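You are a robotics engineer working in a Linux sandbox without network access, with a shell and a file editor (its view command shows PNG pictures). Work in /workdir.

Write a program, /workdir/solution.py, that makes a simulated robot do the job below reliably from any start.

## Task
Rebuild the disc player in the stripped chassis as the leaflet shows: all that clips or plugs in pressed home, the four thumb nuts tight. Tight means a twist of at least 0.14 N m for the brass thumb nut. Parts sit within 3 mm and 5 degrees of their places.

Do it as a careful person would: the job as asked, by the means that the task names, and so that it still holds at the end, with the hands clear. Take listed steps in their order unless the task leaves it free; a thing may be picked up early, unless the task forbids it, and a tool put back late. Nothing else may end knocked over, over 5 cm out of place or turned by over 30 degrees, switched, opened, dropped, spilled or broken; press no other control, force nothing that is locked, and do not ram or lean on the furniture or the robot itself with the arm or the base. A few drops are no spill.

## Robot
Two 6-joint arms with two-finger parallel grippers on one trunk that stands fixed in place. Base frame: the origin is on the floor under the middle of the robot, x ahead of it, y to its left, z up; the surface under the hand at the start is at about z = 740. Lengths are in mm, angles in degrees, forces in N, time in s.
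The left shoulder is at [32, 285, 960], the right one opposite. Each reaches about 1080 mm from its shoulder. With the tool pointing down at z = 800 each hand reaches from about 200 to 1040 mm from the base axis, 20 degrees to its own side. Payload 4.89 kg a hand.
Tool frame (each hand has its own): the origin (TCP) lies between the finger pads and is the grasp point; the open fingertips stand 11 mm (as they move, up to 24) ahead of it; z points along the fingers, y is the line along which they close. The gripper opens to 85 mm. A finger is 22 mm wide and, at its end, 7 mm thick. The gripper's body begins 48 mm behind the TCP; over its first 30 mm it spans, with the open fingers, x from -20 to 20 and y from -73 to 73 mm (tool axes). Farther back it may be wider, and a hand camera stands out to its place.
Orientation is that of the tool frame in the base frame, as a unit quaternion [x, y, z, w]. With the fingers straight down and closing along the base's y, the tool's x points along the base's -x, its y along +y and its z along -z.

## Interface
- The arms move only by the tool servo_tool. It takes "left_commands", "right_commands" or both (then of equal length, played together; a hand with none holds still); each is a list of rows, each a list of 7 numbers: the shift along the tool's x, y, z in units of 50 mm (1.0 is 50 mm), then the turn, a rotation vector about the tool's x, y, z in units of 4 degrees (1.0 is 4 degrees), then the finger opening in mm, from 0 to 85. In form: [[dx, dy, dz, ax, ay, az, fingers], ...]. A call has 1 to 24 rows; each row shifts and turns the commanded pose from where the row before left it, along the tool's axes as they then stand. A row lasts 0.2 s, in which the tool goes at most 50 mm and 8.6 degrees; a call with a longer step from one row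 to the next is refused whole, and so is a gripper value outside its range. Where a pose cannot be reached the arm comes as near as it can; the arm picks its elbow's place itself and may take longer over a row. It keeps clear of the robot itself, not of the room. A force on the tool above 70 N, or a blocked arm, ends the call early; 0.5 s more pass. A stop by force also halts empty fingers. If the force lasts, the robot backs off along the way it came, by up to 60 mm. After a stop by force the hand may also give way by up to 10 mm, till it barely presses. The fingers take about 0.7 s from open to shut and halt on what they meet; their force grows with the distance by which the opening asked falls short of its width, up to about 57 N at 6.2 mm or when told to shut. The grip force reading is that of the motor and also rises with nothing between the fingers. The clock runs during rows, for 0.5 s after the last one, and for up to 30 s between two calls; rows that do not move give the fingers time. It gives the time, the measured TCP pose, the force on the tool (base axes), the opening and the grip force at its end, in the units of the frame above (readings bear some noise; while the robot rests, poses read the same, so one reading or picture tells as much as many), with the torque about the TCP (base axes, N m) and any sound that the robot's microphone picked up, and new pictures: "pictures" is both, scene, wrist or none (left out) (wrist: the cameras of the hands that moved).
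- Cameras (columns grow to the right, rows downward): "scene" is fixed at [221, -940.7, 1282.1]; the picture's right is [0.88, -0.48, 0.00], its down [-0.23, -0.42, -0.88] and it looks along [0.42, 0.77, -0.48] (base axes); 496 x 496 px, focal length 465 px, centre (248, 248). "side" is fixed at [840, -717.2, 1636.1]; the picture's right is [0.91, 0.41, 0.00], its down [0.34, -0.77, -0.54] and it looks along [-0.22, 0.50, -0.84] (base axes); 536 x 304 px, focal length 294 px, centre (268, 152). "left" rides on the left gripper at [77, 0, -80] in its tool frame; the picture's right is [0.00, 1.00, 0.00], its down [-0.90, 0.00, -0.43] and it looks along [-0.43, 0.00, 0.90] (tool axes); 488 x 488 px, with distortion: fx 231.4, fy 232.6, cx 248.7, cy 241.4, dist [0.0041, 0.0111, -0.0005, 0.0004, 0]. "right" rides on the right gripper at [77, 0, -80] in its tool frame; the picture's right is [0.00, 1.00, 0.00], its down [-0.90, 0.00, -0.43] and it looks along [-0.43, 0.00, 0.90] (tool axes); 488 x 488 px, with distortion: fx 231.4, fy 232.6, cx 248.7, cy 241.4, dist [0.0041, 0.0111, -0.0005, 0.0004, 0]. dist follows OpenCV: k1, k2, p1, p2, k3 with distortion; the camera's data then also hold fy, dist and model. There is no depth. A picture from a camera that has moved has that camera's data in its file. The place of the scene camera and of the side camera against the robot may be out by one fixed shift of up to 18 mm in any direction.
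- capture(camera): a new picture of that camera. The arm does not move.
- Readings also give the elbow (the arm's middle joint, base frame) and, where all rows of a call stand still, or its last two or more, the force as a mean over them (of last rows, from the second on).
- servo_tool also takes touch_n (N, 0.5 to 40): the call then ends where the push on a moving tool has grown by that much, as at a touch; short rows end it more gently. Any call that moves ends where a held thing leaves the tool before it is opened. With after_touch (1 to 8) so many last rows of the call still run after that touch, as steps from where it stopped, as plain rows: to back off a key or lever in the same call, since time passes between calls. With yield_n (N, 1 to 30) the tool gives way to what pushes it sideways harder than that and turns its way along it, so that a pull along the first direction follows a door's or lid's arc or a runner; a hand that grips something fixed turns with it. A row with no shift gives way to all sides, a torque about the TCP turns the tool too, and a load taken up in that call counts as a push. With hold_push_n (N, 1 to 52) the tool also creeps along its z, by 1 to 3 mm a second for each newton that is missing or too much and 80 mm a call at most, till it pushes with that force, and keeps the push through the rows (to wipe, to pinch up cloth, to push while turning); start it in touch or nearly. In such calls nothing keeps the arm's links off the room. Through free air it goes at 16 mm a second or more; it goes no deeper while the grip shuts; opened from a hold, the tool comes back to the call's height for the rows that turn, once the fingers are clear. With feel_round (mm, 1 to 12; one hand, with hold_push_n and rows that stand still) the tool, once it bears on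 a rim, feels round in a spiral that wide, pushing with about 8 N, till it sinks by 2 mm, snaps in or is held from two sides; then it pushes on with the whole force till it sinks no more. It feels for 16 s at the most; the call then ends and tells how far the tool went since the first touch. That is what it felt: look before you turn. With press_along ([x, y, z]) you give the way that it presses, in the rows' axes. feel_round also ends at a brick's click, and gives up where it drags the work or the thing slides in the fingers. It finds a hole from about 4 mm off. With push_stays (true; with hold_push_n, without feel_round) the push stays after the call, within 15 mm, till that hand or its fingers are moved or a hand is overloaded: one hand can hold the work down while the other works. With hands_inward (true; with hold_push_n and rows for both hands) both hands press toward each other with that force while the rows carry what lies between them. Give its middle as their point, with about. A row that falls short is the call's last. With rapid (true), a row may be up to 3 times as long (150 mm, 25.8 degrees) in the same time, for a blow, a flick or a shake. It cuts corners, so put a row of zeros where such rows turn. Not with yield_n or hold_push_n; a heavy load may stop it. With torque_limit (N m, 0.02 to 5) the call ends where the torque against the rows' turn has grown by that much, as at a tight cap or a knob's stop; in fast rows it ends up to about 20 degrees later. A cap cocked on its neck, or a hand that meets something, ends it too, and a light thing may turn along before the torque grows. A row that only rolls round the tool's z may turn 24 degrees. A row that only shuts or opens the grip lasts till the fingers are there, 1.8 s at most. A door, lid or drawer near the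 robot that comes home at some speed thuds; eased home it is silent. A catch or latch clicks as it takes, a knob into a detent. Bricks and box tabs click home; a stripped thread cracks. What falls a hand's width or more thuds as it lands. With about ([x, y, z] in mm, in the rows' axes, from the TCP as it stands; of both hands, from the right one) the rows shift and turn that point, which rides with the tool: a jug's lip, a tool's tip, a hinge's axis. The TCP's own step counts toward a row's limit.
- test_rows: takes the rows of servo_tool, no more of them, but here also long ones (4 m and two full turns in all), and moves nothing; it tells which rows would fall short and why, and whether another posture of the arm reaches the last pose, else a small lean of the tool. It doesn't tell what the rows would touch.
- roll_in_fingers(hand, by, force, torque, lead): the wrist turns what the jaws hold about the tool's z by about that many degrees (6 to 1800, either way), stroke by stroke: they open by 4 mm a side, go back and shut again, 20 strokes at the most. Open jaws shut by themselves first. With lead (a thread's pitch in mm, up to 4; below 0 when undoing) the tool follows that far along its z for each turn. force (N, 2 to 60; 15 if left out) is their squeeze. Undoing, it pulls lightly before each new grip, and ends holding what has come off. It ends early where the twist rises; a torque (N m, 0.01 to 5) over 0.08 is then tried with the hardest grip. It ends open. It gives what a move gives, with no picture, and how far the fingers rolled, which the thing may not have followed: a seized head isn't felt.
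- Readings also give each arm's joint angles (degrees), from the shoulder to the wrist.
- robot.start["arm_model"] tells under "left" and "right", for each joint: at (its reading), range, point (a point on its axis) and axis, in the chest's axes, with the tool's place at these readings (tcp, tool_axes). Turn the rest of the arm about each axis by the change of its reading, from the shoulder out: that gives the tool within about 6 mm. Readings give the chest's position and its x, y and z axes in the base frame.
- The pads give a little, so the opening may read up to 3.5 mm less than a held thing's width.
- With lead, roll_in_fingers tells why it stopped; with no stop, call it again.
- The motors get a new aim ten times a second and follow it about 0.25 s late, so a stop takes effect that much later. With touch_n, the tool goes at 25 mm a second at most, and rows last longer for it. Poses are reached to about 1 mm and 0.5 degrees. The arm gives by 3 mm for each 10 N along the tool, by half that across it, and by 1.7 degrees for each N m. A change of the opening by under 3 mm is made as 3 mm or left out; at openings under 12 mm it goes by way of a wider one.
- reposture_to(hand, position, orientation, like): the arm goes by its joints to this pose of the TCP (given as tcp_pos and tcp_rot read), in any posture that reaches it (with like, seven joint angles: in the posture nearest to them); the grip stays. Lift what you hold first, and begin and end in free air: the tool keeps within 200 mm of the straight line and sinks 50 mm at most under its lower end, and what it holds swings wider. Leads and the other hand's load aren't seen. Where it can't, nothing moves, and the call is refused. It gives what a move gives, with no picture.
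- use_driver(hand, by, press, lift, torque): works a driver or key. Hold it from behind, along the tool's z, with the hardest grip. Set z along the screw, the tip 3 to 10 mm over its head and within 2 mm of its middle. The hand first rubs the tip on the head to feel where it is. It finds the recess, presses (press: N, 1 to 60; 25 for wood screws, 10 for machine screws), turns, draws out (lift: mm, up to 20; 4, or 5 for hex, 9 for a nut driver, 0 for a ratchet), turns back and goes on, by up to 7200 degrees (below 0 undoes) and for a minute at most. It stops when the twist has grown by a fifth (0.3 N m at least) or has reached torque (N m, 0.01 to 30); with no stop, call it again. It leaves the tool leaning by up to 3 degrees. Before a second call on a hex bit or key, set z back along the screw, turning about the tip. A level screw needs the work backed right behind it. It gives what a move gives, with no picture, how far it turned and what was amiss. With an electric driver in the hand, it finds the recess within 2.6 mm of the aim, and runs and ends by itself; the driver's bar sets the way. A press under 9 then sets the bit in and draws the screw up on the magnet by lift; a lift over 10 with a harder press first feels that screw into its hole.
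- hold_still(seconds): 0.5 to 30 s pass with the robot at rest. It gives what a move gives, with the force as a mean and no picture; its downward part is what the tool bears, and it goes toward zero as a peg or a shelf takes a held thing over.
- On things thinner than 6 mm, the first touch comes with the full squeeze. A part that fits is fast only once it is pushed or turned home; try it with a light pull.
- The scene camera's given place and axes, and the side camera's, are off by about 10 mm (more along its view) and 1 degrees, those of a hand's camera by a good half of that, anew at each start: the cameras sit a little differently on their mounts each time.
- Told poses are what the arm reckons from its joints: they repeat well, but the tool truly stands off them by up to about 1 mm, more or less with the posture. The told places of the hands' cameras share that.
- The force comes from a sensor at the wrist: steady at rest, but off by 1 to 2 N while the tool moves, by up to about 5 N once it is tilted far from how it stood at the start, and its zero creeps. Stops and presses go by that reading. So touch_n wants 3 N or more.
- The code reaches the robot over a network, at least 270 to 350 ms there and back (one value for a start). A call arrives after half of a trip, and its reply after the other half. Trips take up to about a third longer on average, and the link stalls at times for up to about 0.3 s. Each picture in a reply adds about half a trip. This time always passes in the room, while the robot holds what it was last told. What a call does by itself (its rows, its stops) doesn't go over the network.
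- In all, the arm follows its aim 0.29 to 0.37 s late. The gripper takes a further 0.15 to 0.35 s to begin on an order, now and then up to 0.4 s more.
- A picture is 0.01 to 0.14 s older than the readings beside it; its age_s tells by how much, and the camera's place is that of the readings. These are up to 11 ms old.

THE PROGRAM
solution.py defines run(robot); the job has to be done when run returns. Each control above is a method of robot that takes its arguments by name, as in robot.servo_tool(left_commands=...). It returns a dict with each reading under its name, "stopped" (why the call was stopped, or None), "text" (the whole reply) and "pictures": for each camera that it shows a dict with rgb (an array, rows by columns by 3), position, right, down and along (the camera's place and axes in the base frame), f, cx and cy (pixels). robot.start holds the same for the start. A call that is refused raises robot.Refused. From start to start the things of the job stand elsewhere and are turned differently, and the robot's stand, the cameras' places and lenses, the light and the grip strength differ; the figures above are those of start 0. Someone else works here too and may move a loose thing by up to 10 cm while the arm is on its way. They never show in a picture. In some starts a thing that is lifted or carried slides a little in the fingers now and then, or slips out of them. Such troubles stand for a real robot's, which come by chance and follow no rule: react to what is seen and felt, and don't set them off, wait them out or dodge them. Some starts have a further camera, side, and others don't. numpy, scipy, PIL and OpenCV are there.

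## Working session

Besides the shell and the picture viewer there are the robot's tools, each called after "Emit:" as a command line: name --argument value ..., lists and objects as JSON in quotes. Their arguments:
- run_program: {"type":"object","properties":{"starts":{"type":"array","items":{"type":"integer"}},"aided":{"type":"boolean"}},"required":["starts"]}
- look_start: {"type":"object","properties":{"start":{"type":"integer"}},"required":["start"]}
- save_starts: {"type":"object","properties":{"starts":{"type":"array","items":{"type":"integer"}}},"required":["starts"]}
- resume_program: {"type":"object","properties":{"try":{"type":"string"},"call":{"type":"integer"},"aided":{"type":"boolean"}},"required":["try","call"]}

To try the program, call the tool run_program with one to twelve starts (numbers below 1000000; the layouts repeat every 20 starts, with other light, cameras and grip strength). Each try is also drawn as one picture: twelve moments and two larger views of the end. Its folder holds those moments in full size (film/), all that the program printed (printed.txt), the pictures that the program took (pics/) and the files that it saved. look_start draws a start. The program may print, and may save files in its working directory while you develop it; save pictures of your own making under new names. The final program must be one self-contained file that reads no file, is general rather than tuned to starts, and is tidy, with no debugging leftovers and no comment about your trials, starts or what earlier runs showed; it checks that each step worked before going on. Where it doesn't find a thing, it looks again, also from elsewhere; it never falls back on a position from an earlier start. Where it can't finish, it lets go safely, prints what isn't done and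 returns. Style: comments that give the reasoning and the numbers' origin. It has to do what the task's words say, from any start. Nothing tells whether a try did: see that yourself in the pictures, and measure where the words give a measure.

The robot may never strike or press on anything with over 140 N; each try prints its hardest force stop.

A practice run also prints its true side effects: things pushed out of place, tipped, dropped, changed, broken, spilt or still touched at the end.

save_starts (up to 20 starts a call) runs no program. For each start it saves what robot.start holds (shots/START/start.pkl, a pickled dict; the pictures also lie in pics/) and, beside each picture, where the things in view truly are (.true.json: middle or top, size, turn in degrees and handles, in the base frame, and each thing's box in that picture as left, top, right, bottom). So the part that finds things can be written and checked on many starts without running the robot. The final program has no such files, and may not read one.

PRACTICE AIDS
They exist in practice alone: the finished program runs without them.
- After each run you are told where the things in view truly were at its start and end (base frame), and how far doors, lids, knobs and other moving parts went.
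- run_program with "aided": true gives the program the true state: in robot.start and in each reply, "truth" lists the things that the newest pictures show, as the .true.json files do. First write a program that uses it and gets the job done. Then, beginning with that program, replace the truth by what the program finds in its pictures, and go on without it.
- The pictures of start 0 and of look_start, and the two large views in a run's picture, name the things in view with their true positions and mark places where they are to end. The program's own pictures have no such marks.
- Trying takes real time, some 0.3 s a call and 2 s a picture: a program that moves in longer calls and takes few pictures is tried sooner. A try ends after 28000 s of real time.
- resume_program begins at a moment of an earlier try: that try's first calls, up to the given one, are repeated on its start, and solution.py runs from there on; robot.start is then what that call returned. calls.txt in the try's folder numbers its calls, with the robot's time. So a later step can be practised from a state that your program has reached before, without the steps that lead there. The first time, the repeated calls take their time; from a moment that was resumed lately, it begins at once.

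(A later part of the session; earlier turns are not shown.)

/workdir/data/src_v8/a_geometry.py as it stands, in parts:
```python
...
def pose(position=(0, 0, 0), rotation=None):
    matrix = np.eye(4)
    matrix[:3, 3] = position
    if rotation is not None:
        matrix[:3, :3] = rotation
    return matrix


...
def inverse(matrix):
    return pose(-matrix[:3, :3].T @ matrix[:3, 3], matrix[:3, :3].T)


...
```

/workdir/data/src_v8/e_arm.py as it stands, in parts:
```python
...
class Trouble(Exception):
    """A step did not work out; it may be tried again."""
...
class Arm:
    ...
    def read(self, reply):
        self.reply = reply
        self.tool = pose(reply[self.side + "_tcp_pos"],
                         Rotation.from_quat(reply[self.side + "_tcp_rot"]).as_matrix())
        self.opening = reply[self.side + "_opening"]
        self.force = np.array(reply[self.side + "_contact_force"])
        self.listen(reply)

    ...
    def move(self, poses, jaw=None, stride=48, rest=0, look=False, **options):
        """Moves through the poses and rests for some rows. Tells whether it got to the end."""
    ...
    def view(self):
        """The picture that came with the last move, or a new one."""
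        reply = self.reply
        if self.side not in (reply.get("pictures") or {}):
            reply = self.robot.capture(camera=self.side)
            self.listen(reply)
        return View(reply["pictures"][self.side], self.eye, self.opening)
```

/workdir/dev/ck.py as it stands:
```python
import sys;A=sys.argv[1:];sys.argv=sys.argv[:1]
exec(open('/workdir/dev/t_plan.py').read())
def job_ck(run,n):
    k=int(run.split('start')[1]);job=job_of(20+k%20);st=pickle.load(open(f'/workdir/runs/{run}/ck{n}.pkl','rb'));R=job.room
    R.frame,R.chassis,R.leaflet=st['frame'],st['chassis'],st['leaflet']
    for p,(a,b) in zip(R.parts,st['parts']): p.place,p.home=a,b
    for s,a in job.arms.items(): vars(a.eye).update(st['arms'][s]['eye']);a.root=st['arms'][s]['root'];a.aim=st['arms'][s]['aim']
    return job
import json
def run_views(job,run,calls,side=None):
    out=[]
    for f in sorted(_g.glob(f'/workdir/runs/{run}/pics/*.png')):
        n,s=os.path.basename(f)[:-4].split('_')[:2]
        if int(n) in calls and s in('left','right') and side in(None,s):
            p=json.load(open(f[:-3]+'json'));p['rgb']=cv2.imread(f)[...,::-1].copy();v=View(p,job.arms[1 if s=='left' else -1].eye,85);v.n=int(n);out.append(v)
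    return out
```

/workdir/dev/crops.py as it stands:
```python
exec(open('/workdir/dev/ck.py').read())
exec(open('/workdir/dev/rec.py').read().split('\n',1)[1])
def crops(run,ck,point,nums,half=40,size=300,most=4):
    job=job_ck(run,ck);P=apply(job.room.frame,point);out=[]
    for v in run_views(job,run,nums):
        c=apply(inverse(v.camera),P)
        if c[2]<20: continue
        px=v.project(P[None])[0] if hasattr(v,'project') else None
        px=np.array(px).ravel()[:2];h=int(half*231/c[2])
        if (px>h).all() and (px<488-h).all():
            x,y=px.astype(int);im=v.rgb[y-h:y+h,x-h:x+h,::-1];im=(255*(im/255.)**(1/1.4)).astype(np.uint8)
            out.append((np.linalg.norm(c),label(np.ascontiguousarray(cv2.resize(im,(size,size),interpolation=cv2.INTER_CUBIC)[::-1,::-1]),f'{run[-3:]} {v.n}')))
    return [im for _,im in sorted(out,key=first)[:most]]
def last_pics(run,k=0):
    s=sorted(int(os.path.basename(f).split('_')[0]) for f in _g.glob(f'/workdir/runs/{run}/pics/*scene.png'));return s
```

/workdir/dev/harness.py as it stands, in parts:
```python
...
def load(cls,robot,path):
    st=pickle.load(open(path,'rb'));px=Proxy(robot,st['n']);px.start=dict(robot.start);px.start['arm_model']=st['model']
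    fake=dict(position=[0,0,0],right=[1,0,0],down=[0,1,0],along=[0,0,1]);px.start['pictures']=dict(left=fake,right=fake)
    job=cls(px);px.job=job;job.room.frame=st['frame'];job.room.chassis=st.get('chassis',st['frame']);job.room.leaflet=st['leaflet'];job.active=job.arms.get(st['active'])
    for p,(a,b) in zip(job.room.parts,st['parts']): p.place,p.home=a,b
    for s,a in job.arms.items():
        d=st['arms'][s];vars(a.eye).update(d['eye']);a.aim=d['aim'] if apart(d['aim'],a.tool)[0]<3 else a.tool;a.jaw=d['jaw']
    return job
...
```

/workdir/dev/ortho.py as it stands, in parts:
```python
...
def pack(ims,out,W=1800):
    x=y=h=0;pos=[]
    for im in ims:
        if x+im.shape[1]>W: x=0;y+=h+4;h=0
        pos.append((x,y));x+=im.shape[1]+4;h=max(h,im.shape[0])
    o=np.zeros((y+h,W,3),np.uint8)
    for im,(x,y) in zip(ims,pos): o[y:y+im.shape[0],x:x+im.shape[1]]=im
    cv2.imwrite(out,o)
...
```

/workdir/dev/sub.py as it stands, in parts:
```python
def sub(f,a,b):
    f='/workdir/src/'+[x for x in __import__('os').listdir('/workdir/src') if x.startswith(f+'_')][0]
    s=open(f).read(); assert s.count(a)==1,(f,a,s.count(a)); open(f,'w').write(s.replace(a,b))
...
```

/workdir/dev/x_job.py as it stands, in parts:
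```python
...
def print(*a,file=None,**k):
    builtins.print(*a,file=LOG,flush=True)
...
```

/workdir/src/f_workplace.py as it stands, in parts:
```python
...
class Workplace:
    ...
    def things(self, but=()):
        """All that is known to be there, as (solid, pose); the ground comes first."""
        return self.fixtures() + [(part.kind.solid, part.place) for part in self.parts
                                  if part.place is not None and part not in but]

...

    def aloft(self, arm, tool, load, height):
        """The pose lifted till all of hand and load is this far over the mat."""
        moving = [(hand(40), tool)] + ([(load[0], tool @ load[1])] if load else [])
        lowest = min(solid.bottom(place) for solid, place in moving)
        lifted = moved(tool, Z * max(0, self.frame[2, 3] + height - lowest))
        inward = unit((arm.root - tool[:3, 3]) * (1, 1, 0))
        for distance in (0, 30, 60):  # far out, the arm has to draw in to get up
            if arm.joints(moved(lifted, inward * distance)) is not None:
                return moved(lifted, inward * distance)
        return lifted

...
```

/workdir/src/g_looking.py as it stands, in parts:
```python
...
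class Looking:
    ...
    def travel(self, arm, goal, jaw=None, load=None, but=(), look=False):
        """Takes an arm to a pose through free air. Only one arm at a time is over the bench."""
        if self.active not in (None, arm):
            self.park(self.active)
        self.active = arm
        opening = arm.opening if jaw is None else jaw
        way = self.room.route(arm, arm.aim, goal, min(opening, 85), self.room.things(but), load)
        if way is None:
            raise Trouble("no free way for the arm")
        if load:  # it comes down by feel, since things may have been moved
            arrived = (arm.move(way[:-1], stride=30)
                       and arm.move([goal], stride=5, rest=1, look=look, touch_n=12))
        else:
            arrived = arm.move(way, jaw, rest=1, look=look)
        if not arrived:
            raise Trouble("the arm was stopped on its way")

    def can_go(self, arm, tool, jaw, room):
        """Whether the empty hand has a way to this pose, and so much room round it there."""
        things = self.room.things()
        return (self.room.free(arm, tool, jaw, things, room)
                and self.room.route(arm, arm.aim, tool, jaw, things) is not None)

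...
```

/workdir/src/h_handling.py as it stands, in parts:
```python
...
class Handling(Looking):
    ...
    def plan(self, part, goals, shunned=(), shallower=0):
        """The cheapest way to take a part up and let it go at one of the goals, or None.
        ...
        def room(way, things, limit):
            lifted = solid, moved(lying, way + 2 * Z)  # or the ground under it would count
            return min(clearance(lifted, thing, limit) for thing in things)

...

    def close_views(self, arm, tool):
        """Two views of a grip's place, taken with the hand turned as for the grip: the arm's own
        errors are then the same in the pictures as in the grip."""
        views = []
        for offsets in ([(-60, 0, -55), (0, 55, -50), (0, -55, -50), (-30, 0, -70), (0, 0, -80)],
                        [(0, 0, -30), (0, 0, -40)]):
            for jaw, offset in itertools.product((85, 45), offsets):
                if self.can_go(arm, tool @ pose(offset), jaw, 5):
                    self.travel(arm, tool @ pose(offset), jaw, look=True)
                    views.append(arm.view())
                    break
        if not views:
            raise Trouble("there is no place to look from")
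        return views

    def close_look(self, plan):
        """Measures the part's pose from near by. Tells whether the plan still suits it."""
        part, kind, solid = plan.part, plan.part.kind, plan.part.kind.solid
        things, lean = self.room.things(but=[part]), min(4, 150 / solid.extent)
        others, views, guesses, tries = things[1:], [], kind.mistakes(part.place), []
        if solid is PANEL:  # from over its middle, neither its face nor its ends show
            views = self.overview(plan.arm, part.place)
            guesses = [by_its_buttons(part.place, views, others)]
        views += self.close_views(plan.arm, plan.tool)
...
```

```bash
cd /workdir && cat src/d_search.py
```

```text
# ---------------------------------------------------------------------------------------------
# Searching: where on the bench do several pictures agree with a part's outline and colours?
# ---------------------------------------------------------------------------------------------

# Each material's usual tone (see View.tones) and its spread, measured under many lights.
TONES = {
    "mat": ((0, 0.01, 0), (0.25, 0.08, 0.04)),
    "wood": ((0, 0.81, 0.06), (0.3, 0.16, 0.05)),
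    "green": ((-0.5, 0.28, 0.33), (0.35, 0.2, 0.17)),
    "brown": ((-0.35, 1.1, 0), (0.35, 0.4, 0.07)),
    "yellow": ((0, 1.17, 0.29), (0.4, 0.35, 0.12)),
    "brass": ((-0.35, 1.45, 0.28), (0.45, 0.45, 0.15)),
    "blue": ((-0.45, -0.5, -0.03), (0.35, 0.22, 0.06)),
    "black": ((-0.75, 0.25, -0.05), (0.35, 0.14, 0.06)),
    "glass": ((-1.1, 0.25, 0.05), (0.45, 0.4, 0.15)),
    "metal": ((0.05, 0.4, -0.01), (0.4, 0.25, 0.06)),
    "steel": ((0.15, 0.25, 0), (0.35, 0.12, 0.05)),
    "white": ((0.35, 0.4, 0), (0.25, 0.17, 0.05)),
    "red": ((-0.8, 1.1, -0.36), (0.45, 0.4, 0.15)),
    "hole": ((-1.2, 0.3, 0), (0.6, 0.7, 0.15)),
}


def tone_match(tones, material):
    """From -1, where a tone is that of the bare mat or bench, to 1 for the material's."""
    def likelihood(name):
        mean, width = np.float32(TONES[name])
        return (1 + (((tones - mean) / width) ** 2).sum(-1) / 4) ** -3.5 / width.prod()

    own = likelihood(material)
    return 2 * own / (own + likelihood("mat") + likelihood("wood") + 1.5) - 1


def surface(solid, eye, count, margin=0):
    """Rays from an eye into the solid's box: the points they hit and the material there, and
    the points in the box that the other rays were aimed at."""
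    shares = np.random.default_rng(0).uniform(-0.5, 0.5, (count, 3))
    aims = solid.centre + (solid.size + 2 * margin) * shares
    depth, piece, _ = solid.cast(eye, unit(aims - eye))
    hit = np.isfinite(depth)
    return eye + unit(aims - eye)[hit] * depth[hit, None], solid.material[piece[hit]], aims[~hit]


def likeness(solid, place, views, things):
    """How well the pictures show the solid's colours at this pose and not round it, -1 to 1.
    Small patches count for more than their share: it is they that tell a part's ends apart."""
    found, around = {}, []
    for view in views:
        local, hiders = inverse(view.camera) @ place, view.hiders(things)
        points, material, beside = surface(solid, inverse(local)[:3, 3], 700, 5)
        seen, beside = apply(local, points), apply(local, beside)
        shown = view.shows(seen, hiders)
        for name in set(material[shown]) & set(TONES):
            tones = view.tones(seen[shown & (material == name)])
            found.setdefault(name, []).extend(tone_match(tones, name))
        # Only bare ground counts as what is round it, so these rays are followed to their end.
        standing = [each for each in hiders if each[0] is not GROUND]
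        beside = beside[view.shows(1e3 * beside, standing)]
        if len(beside) and found:
            commonest = max(found, key=lambda name: len(found[name]))
            around.extend(tone_match(view.tones(beside), commonest))
    if not found:
        return 0.0
    own = np.average([np.mean(each) for each in found.values()],
                     weights=[len(each) ** 0.5 for each in found.values()])
    # Glare can spoil any colour, so it must not outvote the many edges of a large part.
    return max(own - (np.mean(np.maximum(around, 0)) if around else 0), -10 / solid.extent)


class Relief:
    """Edges and colours at each cell of a grid over the bench, level by level, as the mean of
    all views that see the cell. What really lies at a level agrees between views; the rest
    smears out. area holds the grid's corners in the frame, whose z is the mat's top."""

    LEVEL, SIDES, RIM = 4, 12, 40  # mm between levels; directions of edges; spare cells all round
    BARRED = -15000  # less than a template's 122 points can make up

    def __init__(self, views, frame, area, things, cell=2):
        self.frame, self.corner, self.cell, self.cache = frame, np.array(area[0], float), cell, {}
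        self.size = tuple(((np.array(area[1]) - area[0]) // cell).astype(int).tolist())
        self.cells = np.dstack(np.meshgrid(*map(np.arange, self.size))) * cell + self.corner
        self.maps = [self.flatten(view, things) for view in views]

    def flatten(self, view, things):
        """A view laid out on the mat's plane: edge direction (doubled, so that its sign drops
        out), tones, and whether the pixel is of use. Also the camera's place over that plane."""
        camera = inverse(self.frame) @ view.camera
        x, y = (start + self.cell * np.arange(-self.RIM, count + self.RIM, 0.5)
                for start, count in zip(self.corner, self.size))
        seen = apply(inverse(camera), np.dstack([*np.meshgrid(x, y), np.zeros((len(y), len(x)))]))
        pixels = view.project(seen)
        usable = (sample(view.bare(things), pixels / view.COARSE)
                  * view.inside(pixels, 2) * (seen[..., 2] > 30))
        tones = view.tones(seen)
        gx, gy = (cv2.Sobel(tones, cv2.CV_32F, k, 1 - k) / 8 for k in (1, 0))
        edge = np.dstack([(gx * gx - gy * gy).sum(2), 2 * (gx * gy).sum(2)])
        strength = np.sqrt(np.linalg.norm(edge, axis=2, keepdims=True)) + 1e-6
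        edge = cv2.GaussianBlur(edge / (strength * (strength + 0.06)), (0, 0), 1.0)
        layers = np.dstack([edge, tones, np.ones_like(usable)]) * usable[..., None]
        return np.ascontiguousarray(layers[::2, ::2], np.float32), camera[:3, 3]

    def layer(self, level, what):
        """The evidence at a level, in hundredths, for a material or an edge's direction."""
        if level not in self.cache:
            stack = []
            for layers, eye in self.maps:
                # A higher plane's picture is the mat's, shrunk toward the point under the camera.
                scale = eye[2] / max(eye[2] - level * self.LEVEL, 1)
                foot = (eye[:2] - self.corner) / self.cell
                stack.append(cv2.warpAffine(
                    layers, np.c_[scale * np.eye(2), foot * (1 - scale) + self.RIM], self.size,
                    flags=cv2.INTER_LINEAR | cv2.WARP_INVERSE_MAP))
            stack = np.array(stack)
            total, whole = stack.sum(0), stack[..., 5:] > 0.99
            tones, count = np.sort(np.where(whole, stack[..., 2:5], 9), axis=0), whole.sum(0)[None]
            # The median of the views' tones leaves glare out.
            median = (np.take_along_axis(tones, np.maximum(count - 1, 0) // 2, 0)
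                      + np.take_along_axis(tones, count // 2, 0))[0] / 2
            edge = total[..., :2] / (total[..., 5:] + 0.5)
            self.cache[level] = edge, median, count[0, ..., 0] > 0
        if (level, what) not in self.cache:
            edge, tones, seen = self.cache[level]
            if what in TONES:
                found = tone_match(tones, what) * seen
            else:
                phase = 2 * np.pi * what / self.SIDES
                found = edge @ np.float32([-np.cos(phase), -np.sin(phase)])
            self.cache[level, what] = np.rint(100 * found).astype(np.int16)
        return self.cache[level, what]

    def heights(self, things):
        """For each cell, the height of the topmost of these things; -inf where none lies."""
        spots = apply(self.frame, np.insert(self.cells, 2, 0, axis=2)).reshape(-1, 3)
        eye = apply(self.frame, (0, 0, 1e6))
        return 1e6 - first_hit(things, eye, unit(spots - eye)).reshape(self.cells.shape[:2])

    def tally(self, mask, cells, wanted):
        """For each cell of the mask, the sum of the wanted evidence at these offsets (column,
        row, level) from it."""
        score = np.where(mask, 0, self.BARRED).astype(np.int16)
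        (width, height), (rows, columns) = self.size, mask.shape
        for (i, j, level), what in zip(cells.astype(int).tolist(), wanted):
            if -columns < i < width and -rows < j < height:
                source = self.layer(level, what)[max(j, 0):j + rows, max(i, 0):i + columns]
                score[max(-j, 0):, max(-i, 0):][:source.shape[0], :source.shape[1]] += source
        return score

    def matches(self, solid, rest, period, stances, count):
        """The best poses of a solid that rests so, as (score, pose); it looks the same again
        after turning by period degrees. Each stance is a lean, the height of the solid's lowest
        point, and a mask of the cells where it may lie like that."""
        rest, found = rest @ pose(-solid.centre), []
        points, tangents, patches, materials = template(solid, rest)
        spots, hull = np.vstack([points, patches]), apply(rest, solid.creases(3)[0])
        # From one yaw to the next, the farthest point moves by little more than a cell.
        arc = np.radians(period) * np.linalg.norm(spots[:, :2], axis=1).max()
        yaws = np.linspace(0, period, max(int(arc / self.cell / 1.3), 1), endpoint=False)
        for lean, base, mask in stances:
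            left, top, columns, rows = cv2.boundingRect(mask.astype(np.uint8))
            for yaw in yaws if rows else ():
                turned = lean @ turn(Z, yaw)
                turned[2, 3] = base - (hull @ turned[2, :3]).min()
                cells = np.rint(apply(turned, spots) / (self.cell, self.cell, self.LEVEL))
                headings = np.arctan2(tangents @ turned[1, :3], tangents @ turned[0, :3])
                sides = np.rint(headings / np.pi * self.SIDES) % self.SIDES
                score = self.tally(mask[top:top + rows, left:left + columns],
                                   cells + (left, top, 0), sides.tolist() + materials)
                for _ in range(count):
                    _, best, _, (i, j) = cv2.minMaxLoc(score)
                    place = self.frame @ shift(*self.cells[top + j, left + i], 0) @ turned @ rest
                    found.append((best / 100 / len(points), place))
                    cv2.circle(score, (i, j), int(12 / self.cell), self.BARRED, -1)
        return found


def template(solid, rest):
    """What shows from straight above: edge points with their tangents, and patches of colour."""
    random, eye = np.random.default_rng(0), apply(inverse(rest), (0.1, 0.2, 2000))
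    points, tangents = solid.outline(eye, 1.5)
    few = np.resize(random.permutation(len(points)), 100)
    patches, material, _ = surface(solid, eye, 1500)
    groups = [np.flatnonzero(material == name) for name in TONES]
    shares = np.sqrt([len(group) for group in groups])
    some = np.concatenate([group[:round(22 * share / shares.sum())]
                           for group, share in zip(groups, shares)])
    return (apply(rest, points[few]), tangents[few] @ rest[:3, :3].T,
            apply(rest, patches[some]), material[some].tolist())


def best_views(views, solid, place, things, count):
    """The views that show most of the solid, and largest."""
    shares = np.random.default_rng(0).uniform(-0.4, 0.4, (24, 3))
    spots, ranked = apply(place, solid.centre + solid.size * shares), []
    for view in views:
        seen = apply(inverse(view.camera), spots)
        ranked.append(view.shows(seen, view.hiders(things)).mean() / np.linalg.norm(seen.mean(0)))
    return [views[k] for k in np.argsort(ranked)[::-1][:count] if ranked[k] > 0.3 * max(ranked)]


def upright_at(solid, place):
    """A frame at the solid's middle with the base's axes, as seen from the solid's own."""
    return inverse(place) @ pose(apply(place, solid.centre))


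def firmness(kind, place, views, things):
    """From 0 to 1: whether edges of its own hold a part at this pose against every motion.

    What merely resembles it borrows the edges of other things, or edges that all run one way or
    lie at one end. A true part's edges are worth 0.13 or more even for the least held motion."""
    # A motion that no edge tells is not held, unless it is a round part's spin.
    spin = np.r_[0, 0, 0, 0 * Z if kind.spin is None else kind.spin]
    found, expected = 1e-3 * np.outer(spin, spin), 1e-3 * np.eye(6)
    for view in views:
        edges = view.edges(kind.solid, place, things, 4)
        if len(edges):
            weight = edges.nearest(np.zeros(len(edges)), 1.2)[1]
            for thing in things:
                weight[edges.run_along(view.known_edges(*thing))] = 0
            found = found + (edges.slope.T * weight) @ edges.slope
            expected = expected + edges.slope.T @ edges.slope
    return min(eigh(found, expected, eigvals_only=True)[0] / 0.13, 1)


def examine(kind, place, views, things):
    """Fits a rough pose to the views. Returns how much it then looks like the part, and the pose.
    What reaches into the chassis or another part is a piece of that, however like it looks."""
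    solid = kind.solid
    views, lean = best_views(views, solid, place, things, 5), min(10, 400 / solid.extent)
    for _ in range(2):
        freedom = leeway(upright_at(solid, place), (2, 2, 2), (lean, lean, lean / 2))
        place, worth = fit(solid, place, views, freedom, things, reach=9)
    overlap = -min(clearance((solid, place), each, -2.5)
                   for each in things if each[0] not in (HOLDERS, LEAFLET))
    score = worth + 0.3 * likeness(solid, place, views, things) - 0.08 * (overlap - 2.5)
    return score * max(firmness(kind, place, views, things), 0.3), place


def jostle(kind, score, place, views, things):
    """Tries to better a doubtful find by fitting it from poses all round it."""
    solid = kind.solid
    for start in kind.tumbled(place) if kind.spin is Z else ():
        score, place = max((score, place), examine(kind, start, views, things), key=first)
    for step in np.random.default_rng(0).normal(size=(12, 6)) if kind.spin is not Z else ():
        freedom = leeway(upright_at(solid, place), (4, 4, 3), [min(14, 400 / solid.extent)] * 3)
        start = place @ twist(freedom @ step)
        score, place = max((score, place), examine(kind, start, views, things), key=first)
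    return score, place


def by_its_buttons(place, views, things):
    """The front panel's outline is the same end for end, and tells little of a shift along it.
    Its pale buttons settle both; where they do not show, they are on the side not seen."""
    spots = np.array([[(-5.02, y, z + dz) for y, z in BUTTONS] for dz in (0, -9, 9)])

    def pallor(place):
        found = []
        for view in views:
            local = inverse(view.camera) @ place
            seen = apply(local, spots)
            if unit(seen[0, 1]) @ local[:3, 0] > 0.3:
                middle, below, above = view.tones(seen)[..., 0]
                paler = np.clip(middle - np.maximum(below, above), 0, 0.6)
                found.extend(paler[view.shows(seen[0], view.hiders(things))] - 0.15)
        return sum(found)

    tries = [max((each @ shift(0, y, 0) for y in sorted(range(-40, 41), key=abs)), key=pallor)
             for each in (place, place @ HALF_TURN)]
    best = max(tries, key=pallor)
    return best if pallor(best) > 0.4 else max((place, place @ HALF_TURN), key=pallor)


def by_its_hole(place, views):
    """A nut's wheel fits the pictures either way round. Its dark hole tells where the boss is,
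    since the hole's mouth stands 3.5 mm off the wheel on that side."""
    bore = [radius * turn(Z, phase)[:3, 0] for radius in (0.8, 1.8) for phase in range(0, 360, 45)]

    def brightness(place):
        total = 0
        for view in views:
            local = inverse(view.camera) @ place
            mouth = NUT.size[2] * (local[:3, 3] @ local[:3, 2] < 0)
            total += view.tones(apply(local, bore + mouth * Z))[:, 0].sum()
        return total

    wheel = pose(NUT.middle[0])
    return min((place, place @ wheel @ turn(X, 180) @ inverse(wheel)), key=brightness)


def on_the_bench(kind, relief, heights):
    """The stances of a part outside the chassis; across the mat's edge it leans to the bench."""
    bare = np.isinf(heights)
    stances = [(LEVEL, base, bare) for base in kind.bases]
    for (axis, end), degrees in itertools.product(np.ndindex(2, 2), kind.leans):
        outward = (2 * end - 1) * (relief.cells[..., axis] - MAT[end, axis])
        astride = (outward > -4) & (outward < min(kind.solid.extent, 30) + 2)
        lean = turn(np.cross(Z, np.eye(3)[axis]), (2 * end - 1) * degrees)
        stances.append((lean, -MAT_THICKNESS, bare & astride))
    return stances


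def in_the_chassis(kind, relief, heights):
    """The stances of a part that has dropped into the chassis."""
    return [(LEVEL, deck, np.abs(heights - deck) < 4) for deck in DECKS]


def askew(kind, relief, heights):
    """The stances of a part that has come down with one end on something; a round one rolls off."""
    leans = itertools.product((X, Y), (-45, -30, -15, 15, 30, 45)) if kind.spin is None else ()
    return [(turn(axis, degrees), base, mask) for axis, degrees in leans
            for base, mask in ((0, np.isinf(heights)), (FLOOR, np.isfinite(heights)))]


def candidates(kind, rests, relief, stances, count):
    """Rough poses of a kind of part: a list for each of count spots, the likeliest first."""
    solid, found = kind.solid, []
    for rotation, period in rests:
        found += relief.matches(solid, rotation, period, stances, min(count, 7))
    spots, middles = [], np.zeros((0, 3))
    for score, place in sorted(found, key=first, reverse=True)[:1500]:
        gaps = np.linalg.norm(middles - apply(place, solid.centre), axis=1)
        if not len(gaps) or gaps.min() > max(12, 0.6 * solid.extent):
            if len(spots) < count and score > 0.1:
                spots.append([(score, place)])
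                middles = np.vstack([middles, apply(place, solid.centre)])
        else:
            spot = spots[gaps.argmin()]
            if (len(spot) < 4 and score > 0.75 * spot[0][0]
                    and all(kind.apart(place, other)[1] > 22 for _, other in spot)):
                spot.append((score, place))
    return [[place for _, place in spot] for spot in spots]


def search(kind, count, spots, views, things):
    """Those of the spots at which the views show a part of this kind that is not among the things,
    as (score, pose). Parts score 0.3 to 0.85, and what merely resembles them 0.3 at most."""
    found, doubtful, known = [], [], [place for solid, place in things if solid is kind.solid]

    def note(score, place):
        if score > 0.27 and all(kind.apart(place, other)[0] > 10 for other in known):
            known.append(place)
            if kind.solid is PANEL:
                place = by_its_buttons(place, views, things)
            found.append((score, place))

    for k, spot in enumerate(spots):
        if k > count and len(found) >= count:
            break
        score, place = max((examine(kind, place, views, things) for place in spot), key=first)
        if score < 0.36:
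            doubtful.append((score, place))
        elif kind.spin is Z and (score < 0.42 or angle(place[:3, 2], Z) > 10):
            note(*jostle(kind, score, place, views, things))
        else:
            note(score, place)
    for score, place in sorted(doubtful, key=first, reverse=True)[:count + 4]:
        if score > 0.04 and sum(score > 0.36 for score, _ in found) < count:
            note(*jostle(kind, score, place, views, things))
    return found


def find_chassis(views):
    """The chassis's rough pose, its open side toward the robot. Its mat lies on the bench."""
    within_reach = (320, -440), (1000, 440)
    relief = Relief(views, shift(0, 0, BENCH + MAT_THICKNESS), within_reach, [], cell=4)
    anywhere = [(LEVEL, CHASSIS.low[:, 2].min(), np.ones(relief.cells.shape[:2], bool))]
    _, place = max((relief.matches(CHASSIS, turn(Z, yaw), 0, anywhere, 1)[0]
                    for yaw in np.arange(-12, 13, 1.5)), key=first)
    return fit_chassis(place, views, (10, 6))
```

```bash
cd /workdir && sed -i 's/px=v.project(P\[None\])\[0\] if hasattr(v,.project.) else None/px=v.project(c[None])[0]/' dev/crops.py && python3 - <<'E'
exec(open('/workdir/dev/crops.py').read())
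def ck(run): return sorted(int(os.path.basename(f)[2:-4]) for f in _g.glob(f'/workdir/runs/{run}/ck*.pkl'))[-1]
ims=[]
for r,pt,rng,half in [(131,(-0.1,-259.2,18.5),(280,358),45),(135,(-27.3,-203.4,38.8),(840,871),70),(136,(5.3,-201.2,41.7),(890,929),70),(132,(175.5,40.4,16.3),(670,706),70),(137,(156.7,39.9,22.1),(1150,1178),70),(128,(41.9,26.8,64.5),(740,776),110)]:
    run=f'039_start{r}';ims+=crops(run,ck(run),pt,range(*rng),half,295,2)
pack(ims)
E
```

```text
(no output)
```

View /workdir/view/a.png

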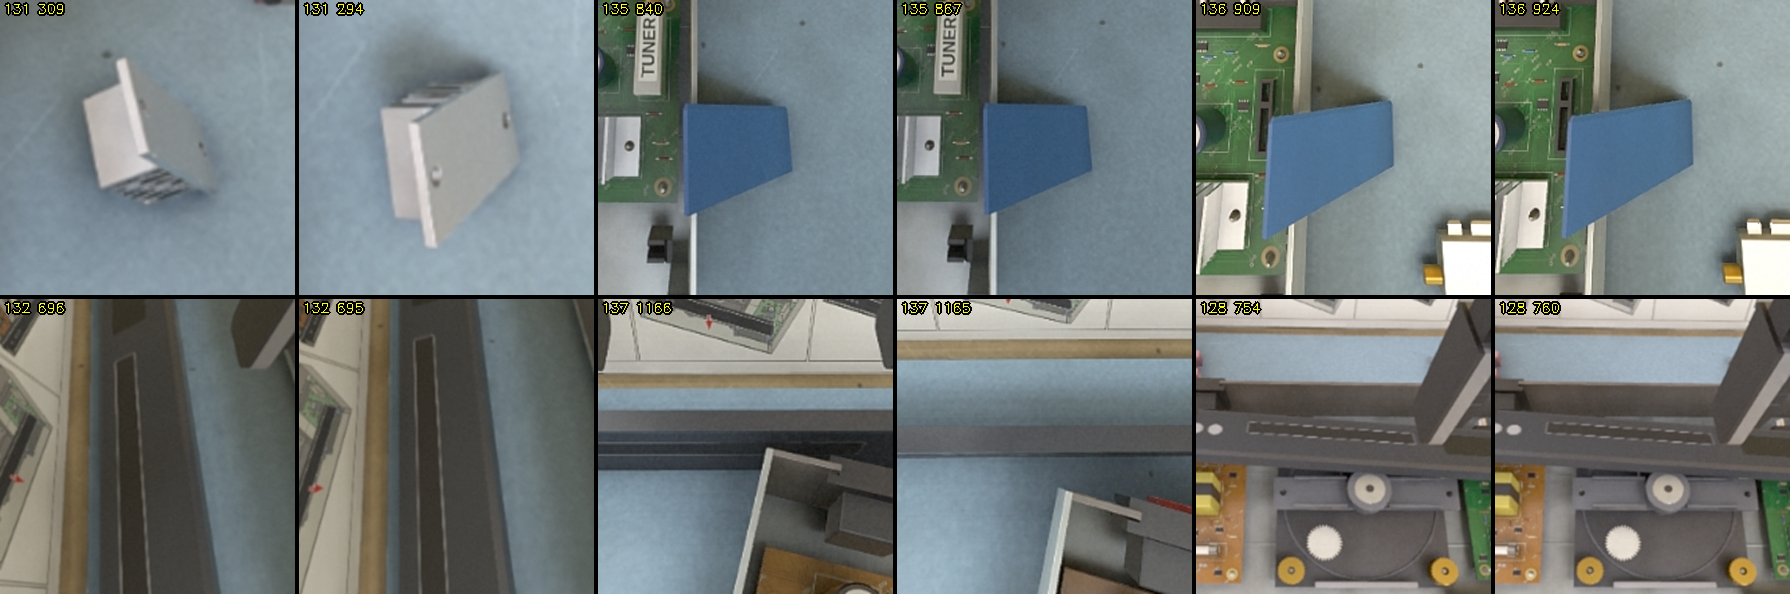

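```bash
cd /workdir && python3 - <<'E'
import glob,re,collections,numpy as np
D=collections.defaultdict(list)
for f in sorted(glob.glob('runs/03[4-9]*/log.txt')):
    L=open(f).read().split('\n');name=None;free=None
    for i,l in enumerate(L):
        if l.startswith('PLAN'): name=re.match(r'PLAN ([a-z ]+)',l)[1]
        if "'touch_n': 25" in l:
            F=lambda x:eval(x.split(' F ')[1].split()[0])
            j=next(j for j in range(i,0,-1) if "'touch_n': 6" in L[j])
            if ' F ' in L[j-1]: D[name].append((F(l)[2]-F(L[j-1])[2],F(l)[2]))
for k,v in D.items(): v=np.array(v);print(k,len(v),np.percentile(v[:,0],[0,2,50,100]).round(1),np.percentile(v[:,1],[0,2,50,100]).round(1))
E
cat dev/sub.py; cat dev/t_plan.py; grep -h "PLAN front panel" runs/03[4-8]*/log.txt | sed 's/ from.*//' | awk '{print $5,$9}' | sort | uniq -c;  for r in runs/*start71 runs/*start111; do echo $r; grep -E "RESULT|TRUE" $r/log.txt; done
```

```text
decoder board  58 [-2.6 -2.1 -1.3 -0.4] [-1.8 -1.8 -1.1  0.1]
mains board  57 [-2.3 -2.  -1.4 -0.6] [-2.7 -2.6 -1.1  0.3]
switch  64 [-1.8 -1.3 -0.6  0.8] [-1.9 -1.7 -0.5  0.7]
fuse  60 [-1.5 -1.4 -0.6  0.1] [-4.4 -1.3 -0.4  1.9]
tuner  133 [-1.8 -1.5 -0.8  0.5] [-5.5 -3.2 -0.6  4.3]
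cooler  60 [-1.8 -1.7 -0.9  0.5] [-2.6 -2.  -0.5  1.5]
damper  262 [-2.2 -1.4 -0.6  0.8] [-3.6 -1.8 -0.4  4.8]
drive  51 [-3.1 -3.  -2.2 -1.2] [-3.3 -2.8 -2.  -0.7]
thumb nut  207 [-12.9  -1.9  -0.8   1. ] [-12.5  -2.6  -0.5   1.8]
clamp bridge  59 [-1.8 -1.7 -0.8  0. ] [-2.6 -2.6 -0.8  0.7]
display  62 [-2.  -1.8 -0.8  0.1] [-5.4 -4.8 -1.   2.1]
front panel  47 [-2.1 -2.1 -1.5 -0.4] [-2.5 -2.5 -1.3  0.4]
def sub(f,a,b):
    f='/workdir/src/'+[x for x in __import__('os').listdir('/workdir/src') if x.startswith(f+'_')][0]
    s=open(f).read(); assert s.count(a)==1,(f,a,s.count(a)); open(f,'w').write(s.replace(a,b))
def between(f,a,z,b):
    f='/workdir/src/'+[x for x in __import__('os').listdir('/workdir/src') if x.startswith(f+'_')][0]
    s=open(f).read(); assert s.count(a)==1,(f,a,s.count(a)); i=s.index(a); j=s.index(z,i+1) if z else len(s); open(f,'w').write(s[:i]+b+s[j:])
exec(open('/workdir/dev/rec.py').read())
class Fake: pass
def job_of(n):
    D=pickle.load(open(f'/workdir/data/s{n}.pkl','rb'));c=pickle.load(open(f'/workdir/data/cal{n}.pkl','rb'));r=Fake();r.start=dict(D['start']);r.start['text']=''
    fake=dict(position=[0,0,0],right=[1,0,0],down=[0,1,0],along=[0,0,1]);r.start['pictures']=dict(left=fake,right=fake)
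    job=Job(r);R=job.room;R.frame=R.chassis=c['frame']
    for name,s,p in pickle.load(open(f'/workdir/data/det{n}.pkl','rb')):
        f=KINDS[name].settled(p,R.frame[2,3]);next(q for q in R.parts if q.kind.name==name and q.place is None).place=p if f is None else f
    lf=pickle.load(open('/workdir/data/leaf.pkl','rb'));R.leaflet=lf.get(n,R.leaflet)
    R.parts[17].place=R.frame@shift(157,40,0)
    return job
def dry(job,plan):
    R=job.room;arm=plan.arm;K=plan.part.kind;tool=plan.start@plan.grip.tool;hold=inverse(plan.grip.tool);msg=''
    park=shift(400,arm.sign*330,1000)@DOWN;things=R.things();at=park;n=0
    for options in ([(-60, 0, -55), (0, 55, -50), (0, -55, -50), (-30, 0, -70), (0, 0, -80)],[(0, 0, -30), (0, 0, -40)]):
        for o in options:
            spot=tool@shift(*o)
            if R.free(arm,spot,85,things,5) and R.route(arm,at,spot,85,things): at=spot;n+=1;break
    if n<2: msg+=f'!look{n}'
    over=moved(plan.goal.place,Z*(K.entry+6 if plan.goal.kind!='mat' else plan.grip.short+15))@plan.grip.tool
    if not R.route(arm,moved(tool,20*Z),over,plan.grip.width,R.things([plan.part]),(K.solid,hold)): msg+='!carry'
    plan.part.place=plan.goal.place
    if not R.route(arm,back(moved(plan.goal.place@plan.grip.tool,plan.grip.short*Z),30),park,plan.grip.width+5,R.things()): msg+='!leave'
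    return msg
def why(job,part,goals):
    from collections import Counter
    R=job.room;K=part.kind;things=R.things([part]);names={id(v):k for k,v in globals().items() if isinstance(v,Solid)}
    def blk(arm,tool,w,sl):
        if tool[2,2]>=STEEPEST: return None
        if arm.joints(tool) is None or arm.joints(back(tool,45)) is None: return 'reach'
        if not R.reaches(arm,tool) or not R.reaches(arm,back(tool,30)): return 'arm'
        g=[(min(gap(t,o,[th],4) for t,o in ([(moved(tool,1.7*Z),w),(moved(tool,1.7*Z),min(85,w+2*sl))] if th[0] is GROUND else [(back(tool,d),min(85,w+2*sl)) for d in(0,12,30)]))-(th[0] is GROUND),names[id(th[0])]) for th in things];m=min(g)
        return 'ok' if m[0]>=0 else f'{m[1]}{m[0]:.0f}'
    for k,g in enumerate(K.grips):
        if k%2: continue
        a=Counter(blk(arm,s@gg.tool,g.width,2.5) for arm in [job.arms[1 if (inverse(R.frame)@part.place)[1,3]>0 else -1]] for gg in K.grips[k:k+2] for s in (K.spun(part.place,15) if K.spin is not None else [part.place]));a.pop(None,0)
        b=Counter(blk(arm,moved(o.place@gg.tool,g.short*Z),g.width,2) for arm in [job.arms[1 if (inverse(R.frame)@part.place)[1,3]>0 else -1]] for gg in K.grips[k:k+2] for o in goals if g.seats or o.kind!='seat');b.pop(None,0)
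        if a: print('    grip',k//2,dict(a.most_common(5)),'ok' in a,'->',dict(b.most_common(4)))
if __name__=='__main__':
  for n in map(int,sys.argv[1:]):
    job=job_of(n);line='';t0=time.time()
    for step in STEPS:
        chain=[]
        for _ in range(4):
            plan=job.choose(step,())
            if not plan:
                p=next(p for p in job.room.parts if p.kind.name==step.name and not p.home);L=inverse(job.room.frame)@p.place
                if os.environ.get('W'): print('  ',step.name);why(job,p,[Goal(g,0,'seat') for g in p.kind.spun(job.seat(step),30)]+job.resting_places(p))
                chain.append(f'NONE{apply(L,p.kind.solid.centre).round().astype(int).tolist()}z{L[:3,2].round(1).tolist()}'.replace(' ',''));p.place=job.seat(step);p.home=True;break
            chain.append(f'{plan.arm.side[0]}{gname(plan)}{plan.goal.kind[0]}{plan.cost:.1f}'+dry(job,plan))
            if plan.goal.kind=='seat': plan.part.home=True;break
        if len(chain)>1 or not plan or plan.cost>3 or '!' in chain[0]: line+=f' {step.name.split()[-1][:4] if "board" not in step.name else step.name[:4]}:'+'>'.join(chain)
    print(n-20,f'{time.time()-t0:.0f}s',line,flush=True)
      5  
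     38 left 0
      8 left None
     13 right 0
runs/034_start71
RESULT []
runs/036_start111
RESULT []
```

```bash
cd /workdir && sed -n 1,259p src/a_geometry.py | grep -n -E "^def |^class |    def |^[A-Z]" ; sed -n '/^class Solid/,/def cast/p' src/a_geometry.py; sed -n '/^def clearance/,$p' src/a_geometry.py; sed -n '/^def leeway/,/^def fit_chassis/p' src/c_vision.py
```

```text
16:X, Y, Z = np.eye(3)
17:LEVEL = np.eye(4)
20:def first(items):
24:def second(items):
28:def pose(position=(0, 0, 0), rotation=None):
36:def shift(x, y, z):
40:def turn(axis, degrees):
44:def inverse(matrix):
48:def apply(matrix, points):
52:def twist(step):
57:def step_of(matrix):
62:def adjoint(frame):
69:def moved(matrix, offset):
74:def apart(a, b):
80:def unit(vectors):
84:def swing(start, end):
93:def angle(a, b):
102:def box(material, x, y, z):
106:def rod(material, centre, diameter, span, axis=2):
113:def disc(material, centre, diameter, z):
118:def mirrored(pieces, axis=1):
125:def across(width):
129:class Solid:
132:    def __init__(self, pieces):
144:    def cast(self, origin, rays):
162:    def distance(self, points, pieces=slice(None)):
170:    def least_distance(self, points, limit):
180:    def creases(self, spacing):
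202:    def bottom(self, place):
206:    def outline(self, eye, spacing):
232:def spread(half, spacing):
238:def first_hit(things, origin, rays):
249:def clearance(a, b, limit):
class Solid:
    """Made of pieces (material, axis, low corner, high corner); a box's axis is -1."""

    def __init__(self, pieces):
        self.material = np.array([piece[0] for piece in pieces])
        self.axis, self.low, self.high = (np.array([piece[k] for piece in pieces])
                                          for k in (1, 2, 3))
        self.middle, self.half = (self.low + self.high) / 2, (self.high - self.low) / 2
        self.round = (self.axis[:, None] >= 0) & (self.axis[:, None] != np.arange(3))
        self.radius = (self.half * self.round).max(1)
        self.centre = (self.low.min(0) + self.high.max(0)) / 2
        self.size = self.high.max(0) - self.low.min(0)
        self.extent = np.linalg.norm(self.size) / 2
        self.cache = {}

    def cast(self, origin, rays):
def clearance(a, b, limit):
    """The gap between two things given as (solid, pose), exact up to limit.

    The nearest points of two such solids lie on a crease of one of them."""
    if (np.linalg.norm(apply(a[1], a[0].centre) - apply(b[1], b[0].centre))
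            > a[0].extent + b[0].extent + limit):
        return limit
    for (one, here), (other, there) in ((a, b), (b, a)):
        if one.extent < 400:  # the furniture's long creases would only cost time
            limit = other.least_distance(apply(inverse(there) @ here, one.creases(3)[0]), limit)
    return limit
def leeway(frame, shifts, turns):
    """How far a thing may be off, along and about a frame's axes, as steps in the thing's own."""
    return adjoint(frame) * np.r_[shifts, turns]


def fit(solid, place, views, freedom, things=(), reach=12):
    """The solid's pose that best suits the views, and how well it does (0 to 1).

    freedom is a leeway() round place; reach is how many pixels off the first guess may be."""
    total, sets = np.zeros(6), []
    for reach, width in [(reach, None)] * (reach > 5) + [(5, 2.0), (4, 1.2), (4, 0.8)]:
        sets = list(filter(len, (view.edges(solid, place, things, reach) for view in views)))
        if sum(map(len, sets)) < 12:
            return place, 0.0
        slopes = [edges.slope @ freedom for edges in sets]
        if width:
            step = refine_step(sets, slopes, -total, width)
        else:
            step = best_step(sets, slopes, -total)
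        total, place = total + step, place @ twist(freedom @ step)
    return place, worth_of(sets, slopes, step)


def find_fingers(eye, views):
    """A first correction of the camera's seat, which may be out by 20 mm along its view."""
    tries = []
    for along in (0, -9, 9, -18, 18):
        eye.mount = shift(0, 0, along)
        tries.append((calibrate(eye, views)[1], eye.mount))
    _, eye.mount = max(tries, key=first)


def calibrate(eye, views, frame=None):
    """Corrects the camera's seat by its own fingers and, if its pose is roughly given, by the
    chassis. Returns the chassis's pose and the fit's worth.

    The fingers fix where the camera sits, and the chassis from several sides how it is turned."""
    freedom = np.diag([5, 5, 5] + [0.05 if frame is None else 0.5] * 3 + [3, 3, 2, 0.02, 0.02, 0.6])
    total = np.zeros(12)
    rough = [(28, None), (10, None)] if frame is None else [(10, None)]
    for reach, width in rough + [(5, 2.0), (4, 1.2), (4, 0.8), (4, 0.8)]:
        sets, slopes = [], []
        for view in views:
            place = inverse(eye.on_tool)
            seen = [(Edges(view, pads(view.opening), place, [], reach, 1), place, 0)]
            if frame is not None:
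                place = inverse(view.camera) @ frame
                seen.append((view.edges(CHASSIS, frame, (), reach), place, 1))
            for edges, place, moves in seen:
                if len(edges):
                    by_camera = -edges.slope @ adjoint(inverse(place))
                    sets.append(edges)
                    slopes.append(np.c_[by_camera, moves * edges.slope] @ freedom)
        if width:
            step = refine_step(sets, slopes, -total, width)
        else:  # the rough search moves one thing only: the camera, or else the chassis
            step, free = np.zeros(12), slice(0, 3) if frame is None else slice(6, 12)
            step[free] = best_step(sets, [each[:, free] for each in slopes], -total[free])
        total += step
        eye.mount = eye.mount @ twist((freedom @ step)[:6])
        frame = None if frame is None else frame @ twist((freedom @ step)[6:])
    return frame, worth_of(sets, slopes, step)


def find_cast(eye, views, frame):
    """Sets the camera's colour cast to the tone of the mat, wherever these views show it."""
    spots = apply(frame, np.c_[np.random.default_rng(0).uniform(*MAT, (2000, 2)), np.zeros(2000)])
    tones = []
    for view in views:
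        seen = apply(inverse(view.camera), spots)
        seen = seen[view.shows(seen, view.hiders([(CHASSIS, frame)]))]
        tones.extend(view.tones(seen) if len(seen) else [])
    eye.cast = eye.cast + np.median(tones, axis=0)[1:]


def fit_chassis(place, views, reaches, parts=()):
```

```bash
cd /workdir && python3 - <<'E'
exec(open('/workdir/dev/all.py').read())
import re
for d in sorted(_g.glob('runs/03[6-8]*')):
    t=open(d+'/log.txt').read();m=re.findall(r'CHECKPOINT (\d+) step 1[67]',t)
    if len(m)<2: continue
    st=pickle.load(open(f'{d}/ck{m[0]}.pkl','rb'));F=inverse(st['frame']);p=F@st['parts'][17][0];q=F@st['parts'][16][0]
    print(d[5:],m,st['frame'][:2,3].round(),'panel',p[:3,3].round(),p[0,0].round(),'display',q[:3,3].round(),q[:3,0].round(1))
E
cat dev/all.py; cat dev/resume.txt; sed -n '/^def fit_chassis/,$p' src/c_vision.py | head -12
```

```text
036_start102 ['360', '381'] [577. -25.] panel [158.  37.   1.] 1.0 display [ 194. -442.    0.] [ 0. -0. -1.]
036_start103 ['403', '420'] [627. -25.] panel [158.  40.   1.] 1.0 display [ 172. -400.    1.] [-0. -0. -1.]
036_start104 ['455', '472'] [627. -74.] panel [158.  40.   0.] 1.0 display [  87. -403.    1.] [ 0.  0. -1.]
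036_start105 ['465', '497'] [677. -26.] panel [158.  39.   3.] 1.0 display [ 186. -416.    1.] [ 0. -0. -1.]
036_start106 ['409', '443'] [627. -25.] panel [158.  40.   1.] 1.0 display [ 152. -372.    0.] [1. 0. 0.]
036_start107 ['381', '437'] [577. -74.] panel [158.  38.   1.] 1.0 display [ 182. -409.    1.] [ 0. -0. -1.]
036_start108 ['419', '440'] [627.  25.] panel [158.  38.   2.] 1.0 display [ 135. -411.    1.] [ 0. -0. -1.]
036_start109 ['364', '387'] [727.  25.] panel [158.  36.   1.] 1.0 display [ 220. -370.   -2.] [-0.2  0.  -1. ]
036_start110 ['437', '481'] [727. -74.] panel [158.  40.   1.] 1.0 display [ 129. -223.    0.] [ 0.  0. -1.]
036_start111 ['410', '469'] [677.  75.] panel [157.  40.   1.] 1.0 display [ 225. -440.   -2.] [-0.1 -0.  -1. ]
036_start112 ['389', '422'] [576.  26.] panel [158.  40.   2.] 1.0 display [ 196. -394.    2.] [-0.2 -0.  -1. ]
036_start113 ['366', '388'] [726.  25.] panel [158.  41.   2.] 1.0 display [ 201. -446.   -1.] [ 0.   0.1 -1. ]
038_start114 ['472', '494'] [627.  75.] panel [157.  39.   0.] 1.0 display [ 110. -394.    1.] [-0. -0. -1.]
038_start115 ['363', '380'] [577.  25.] panel [157.  39.   1.] 1.0 display [ 153. -372.    0.] [ 1. -0.  0.]
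038_start116 ['404', '421'] [677.  75.] panel [158.  40.  -0.] 1.0 display [ 153. -372.    0.] [ 1. -0.  0.]
038_start117 ['395', '410'] [577.  25.] panel [158.  40.   0.] 1.0 display [ 189. -397.    1.] [ 0. -0. -1.]
038_start118 ['421', '439'] [626. -25.] panel [158.  38.   1.] 1.0 display [ 203. -384.    0.] [ 0.  0. -1.]
038_start119 ['372', '391'] [678.  75.] panel [158.  41.  -1.] 1.0 display [ 121. -410.    0.] [ 0. -0. -1.]
038_start120 ['425', '454'] [578. -75.] panel [157.  41.   1.] 1.0 display [ 200. -440.    1.] [-0.1  0.  -1. ]
038_start121 ['377', '397'] [577. -75.] panel [158.  40.  -0.] 1.0 display [ 214. -444.    1.] [ 0. -0. -1.]
038_start122 ['368', '387'] [577. -25.] panel [158.  40.   0.] 1.0 display [ 194. -441.    1.] [ 0. -0. -1.]
038_start123 ['400', '417'] [627. -25.] panel [158.  39.   0.] 1.0 display [ 172. -399.    1.] [-0. -0. -1.]
038_start124 ['424', '444'] [627. -75.] panel [158.  40.   0.] 1.0 display [  87. -402.    1.] [ 0.  0. -1.]
038_start125 ['374', '402'] [677. -25.] panel [158.  40.   3.] 1.0 display [ 188. -417.    0.] [ 0. -0. -1.]
import glob as _g, pickle, time, os, sys
for _f in sorted(_g.glob('/workdir/'+os.environ.get('SRC','src')+'/*.py')): exec(compile(open(_f).read(),_f,'exec'),globals())
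np.set_printoptions(precision=2,suppress=True,linewidth=170)
def gname(plan):
    for d in(0,0.7,1.5,3):
        for k,g in enumerate(plan.part.kind.grips):
            if np.allclose(back(g.tool,d),plan.grip.tool) and g.width==plan.grip.width: return str(k//2)+(f'-{d}' if d else '')
1
def fit_chassis(place, views, reaches, parts=()):
    """Fits the chassis, which may have slid or turned on the mat, with these parts in it, given
    as (solid, pose in the chassis)."""
    for reach in reaches:
        place, worth = fit(CHASSIS, place, views, leeway(LEVEL, (4, 4, 0.3), (0.01, 0.01, 1)),
                           [(solid, place @ each) for solid, each in parts], reach)
    return place, worth


def find_leaflet(views, frame):
    """The leaflet stands behind the mat; it is wanted only so as to keep clear of it."""
    tries, freedom = [], leeway(LEVEL, (5, 7, 2), (0.1, 1, 0.5))
```

```bash
cd /workdir && python3 - <<'E'
exec(open('dev/sub.py').read())
# --- finger sweeps
sub('f','''    def aloft(self, arm, tool, load, height):''','''    def sweeps_clear(self, tool, *openings):
        """Whether the fingers can go from one opening to the other here, and catch on nothing."""
        between = np.arange(*sorted(openings), 10)[1:]
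        return all(gap(tool, opening, self.things(), 1) >= 1 for opening in between)

    def aloft(self, arm, tool, load, height):''')
sub('g','''        opening = arm.opening if jaw is None else jaw
''','''        opening = arm.opening if jaw is None else jaw
        if not all(self.room.sweeps_clear(each, arm.opening, opening) for each in (arm.aim, goal)):
            self.travel(arm, self.room.aloft(arm, arm.aim, None, CRUISE))
            arm.move([], jaw, rest=1)
''')
between('h','    def close_views(','    def close_look(','''    def close_views(self, plan):
        """Two views of a grip's place, taken with the hand turned as for the grip: the arm's own
        errors are then the same in the pictures as in the grip. The second is from straight
        behind the grip, far enough for the fingers to close in without meeting anything."""
        arm, views = plan.arm, []
        aslant = [(-60, 0, -55), (0, 55, -50), (0, -55, -50), (-30, 0, -70), (0, 0, -80)]
        behind = [(0, 0, -distance) for distance in (30, 40, 60, 90)]
        for offsets in (aslant, behind):
            for jaw, offset in itertools.product((85, 45, plan.opening), offsets):
                tool = plan.tool @ pose(offset)
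                if (self.room.sweeps_clear(tool, jaw, plan.opening if offsets is behind else jaw)
                        and self.can_go(arm, tool, jaw, 5)):
                    self.travel(arm, tool, jaw, look=True)
                    views.append(arm.view())
                    break
        if not views or self.off_line(plan) > 5:
            raise Trouble("there is no place to look from")
        return views

''')
E
grep -h -A3 "^PLAN" runs/03[6-8]*/log.txt | grep "fit#" | awk '{print $2,$3}' | sort | uniq -c | awk '$3==1'; grep -n "askew" src/c_vision.py
```

```text
      2 COOLER 1
      3 DAMPER 1
136:        askew = np.linalg.norm(colour[:, 2] - colour[:, 0], axis=2)[:, 1:-1] / 2.6
138:        clear = np.maximum(self.contrast - askew - 1.5, 0)
```

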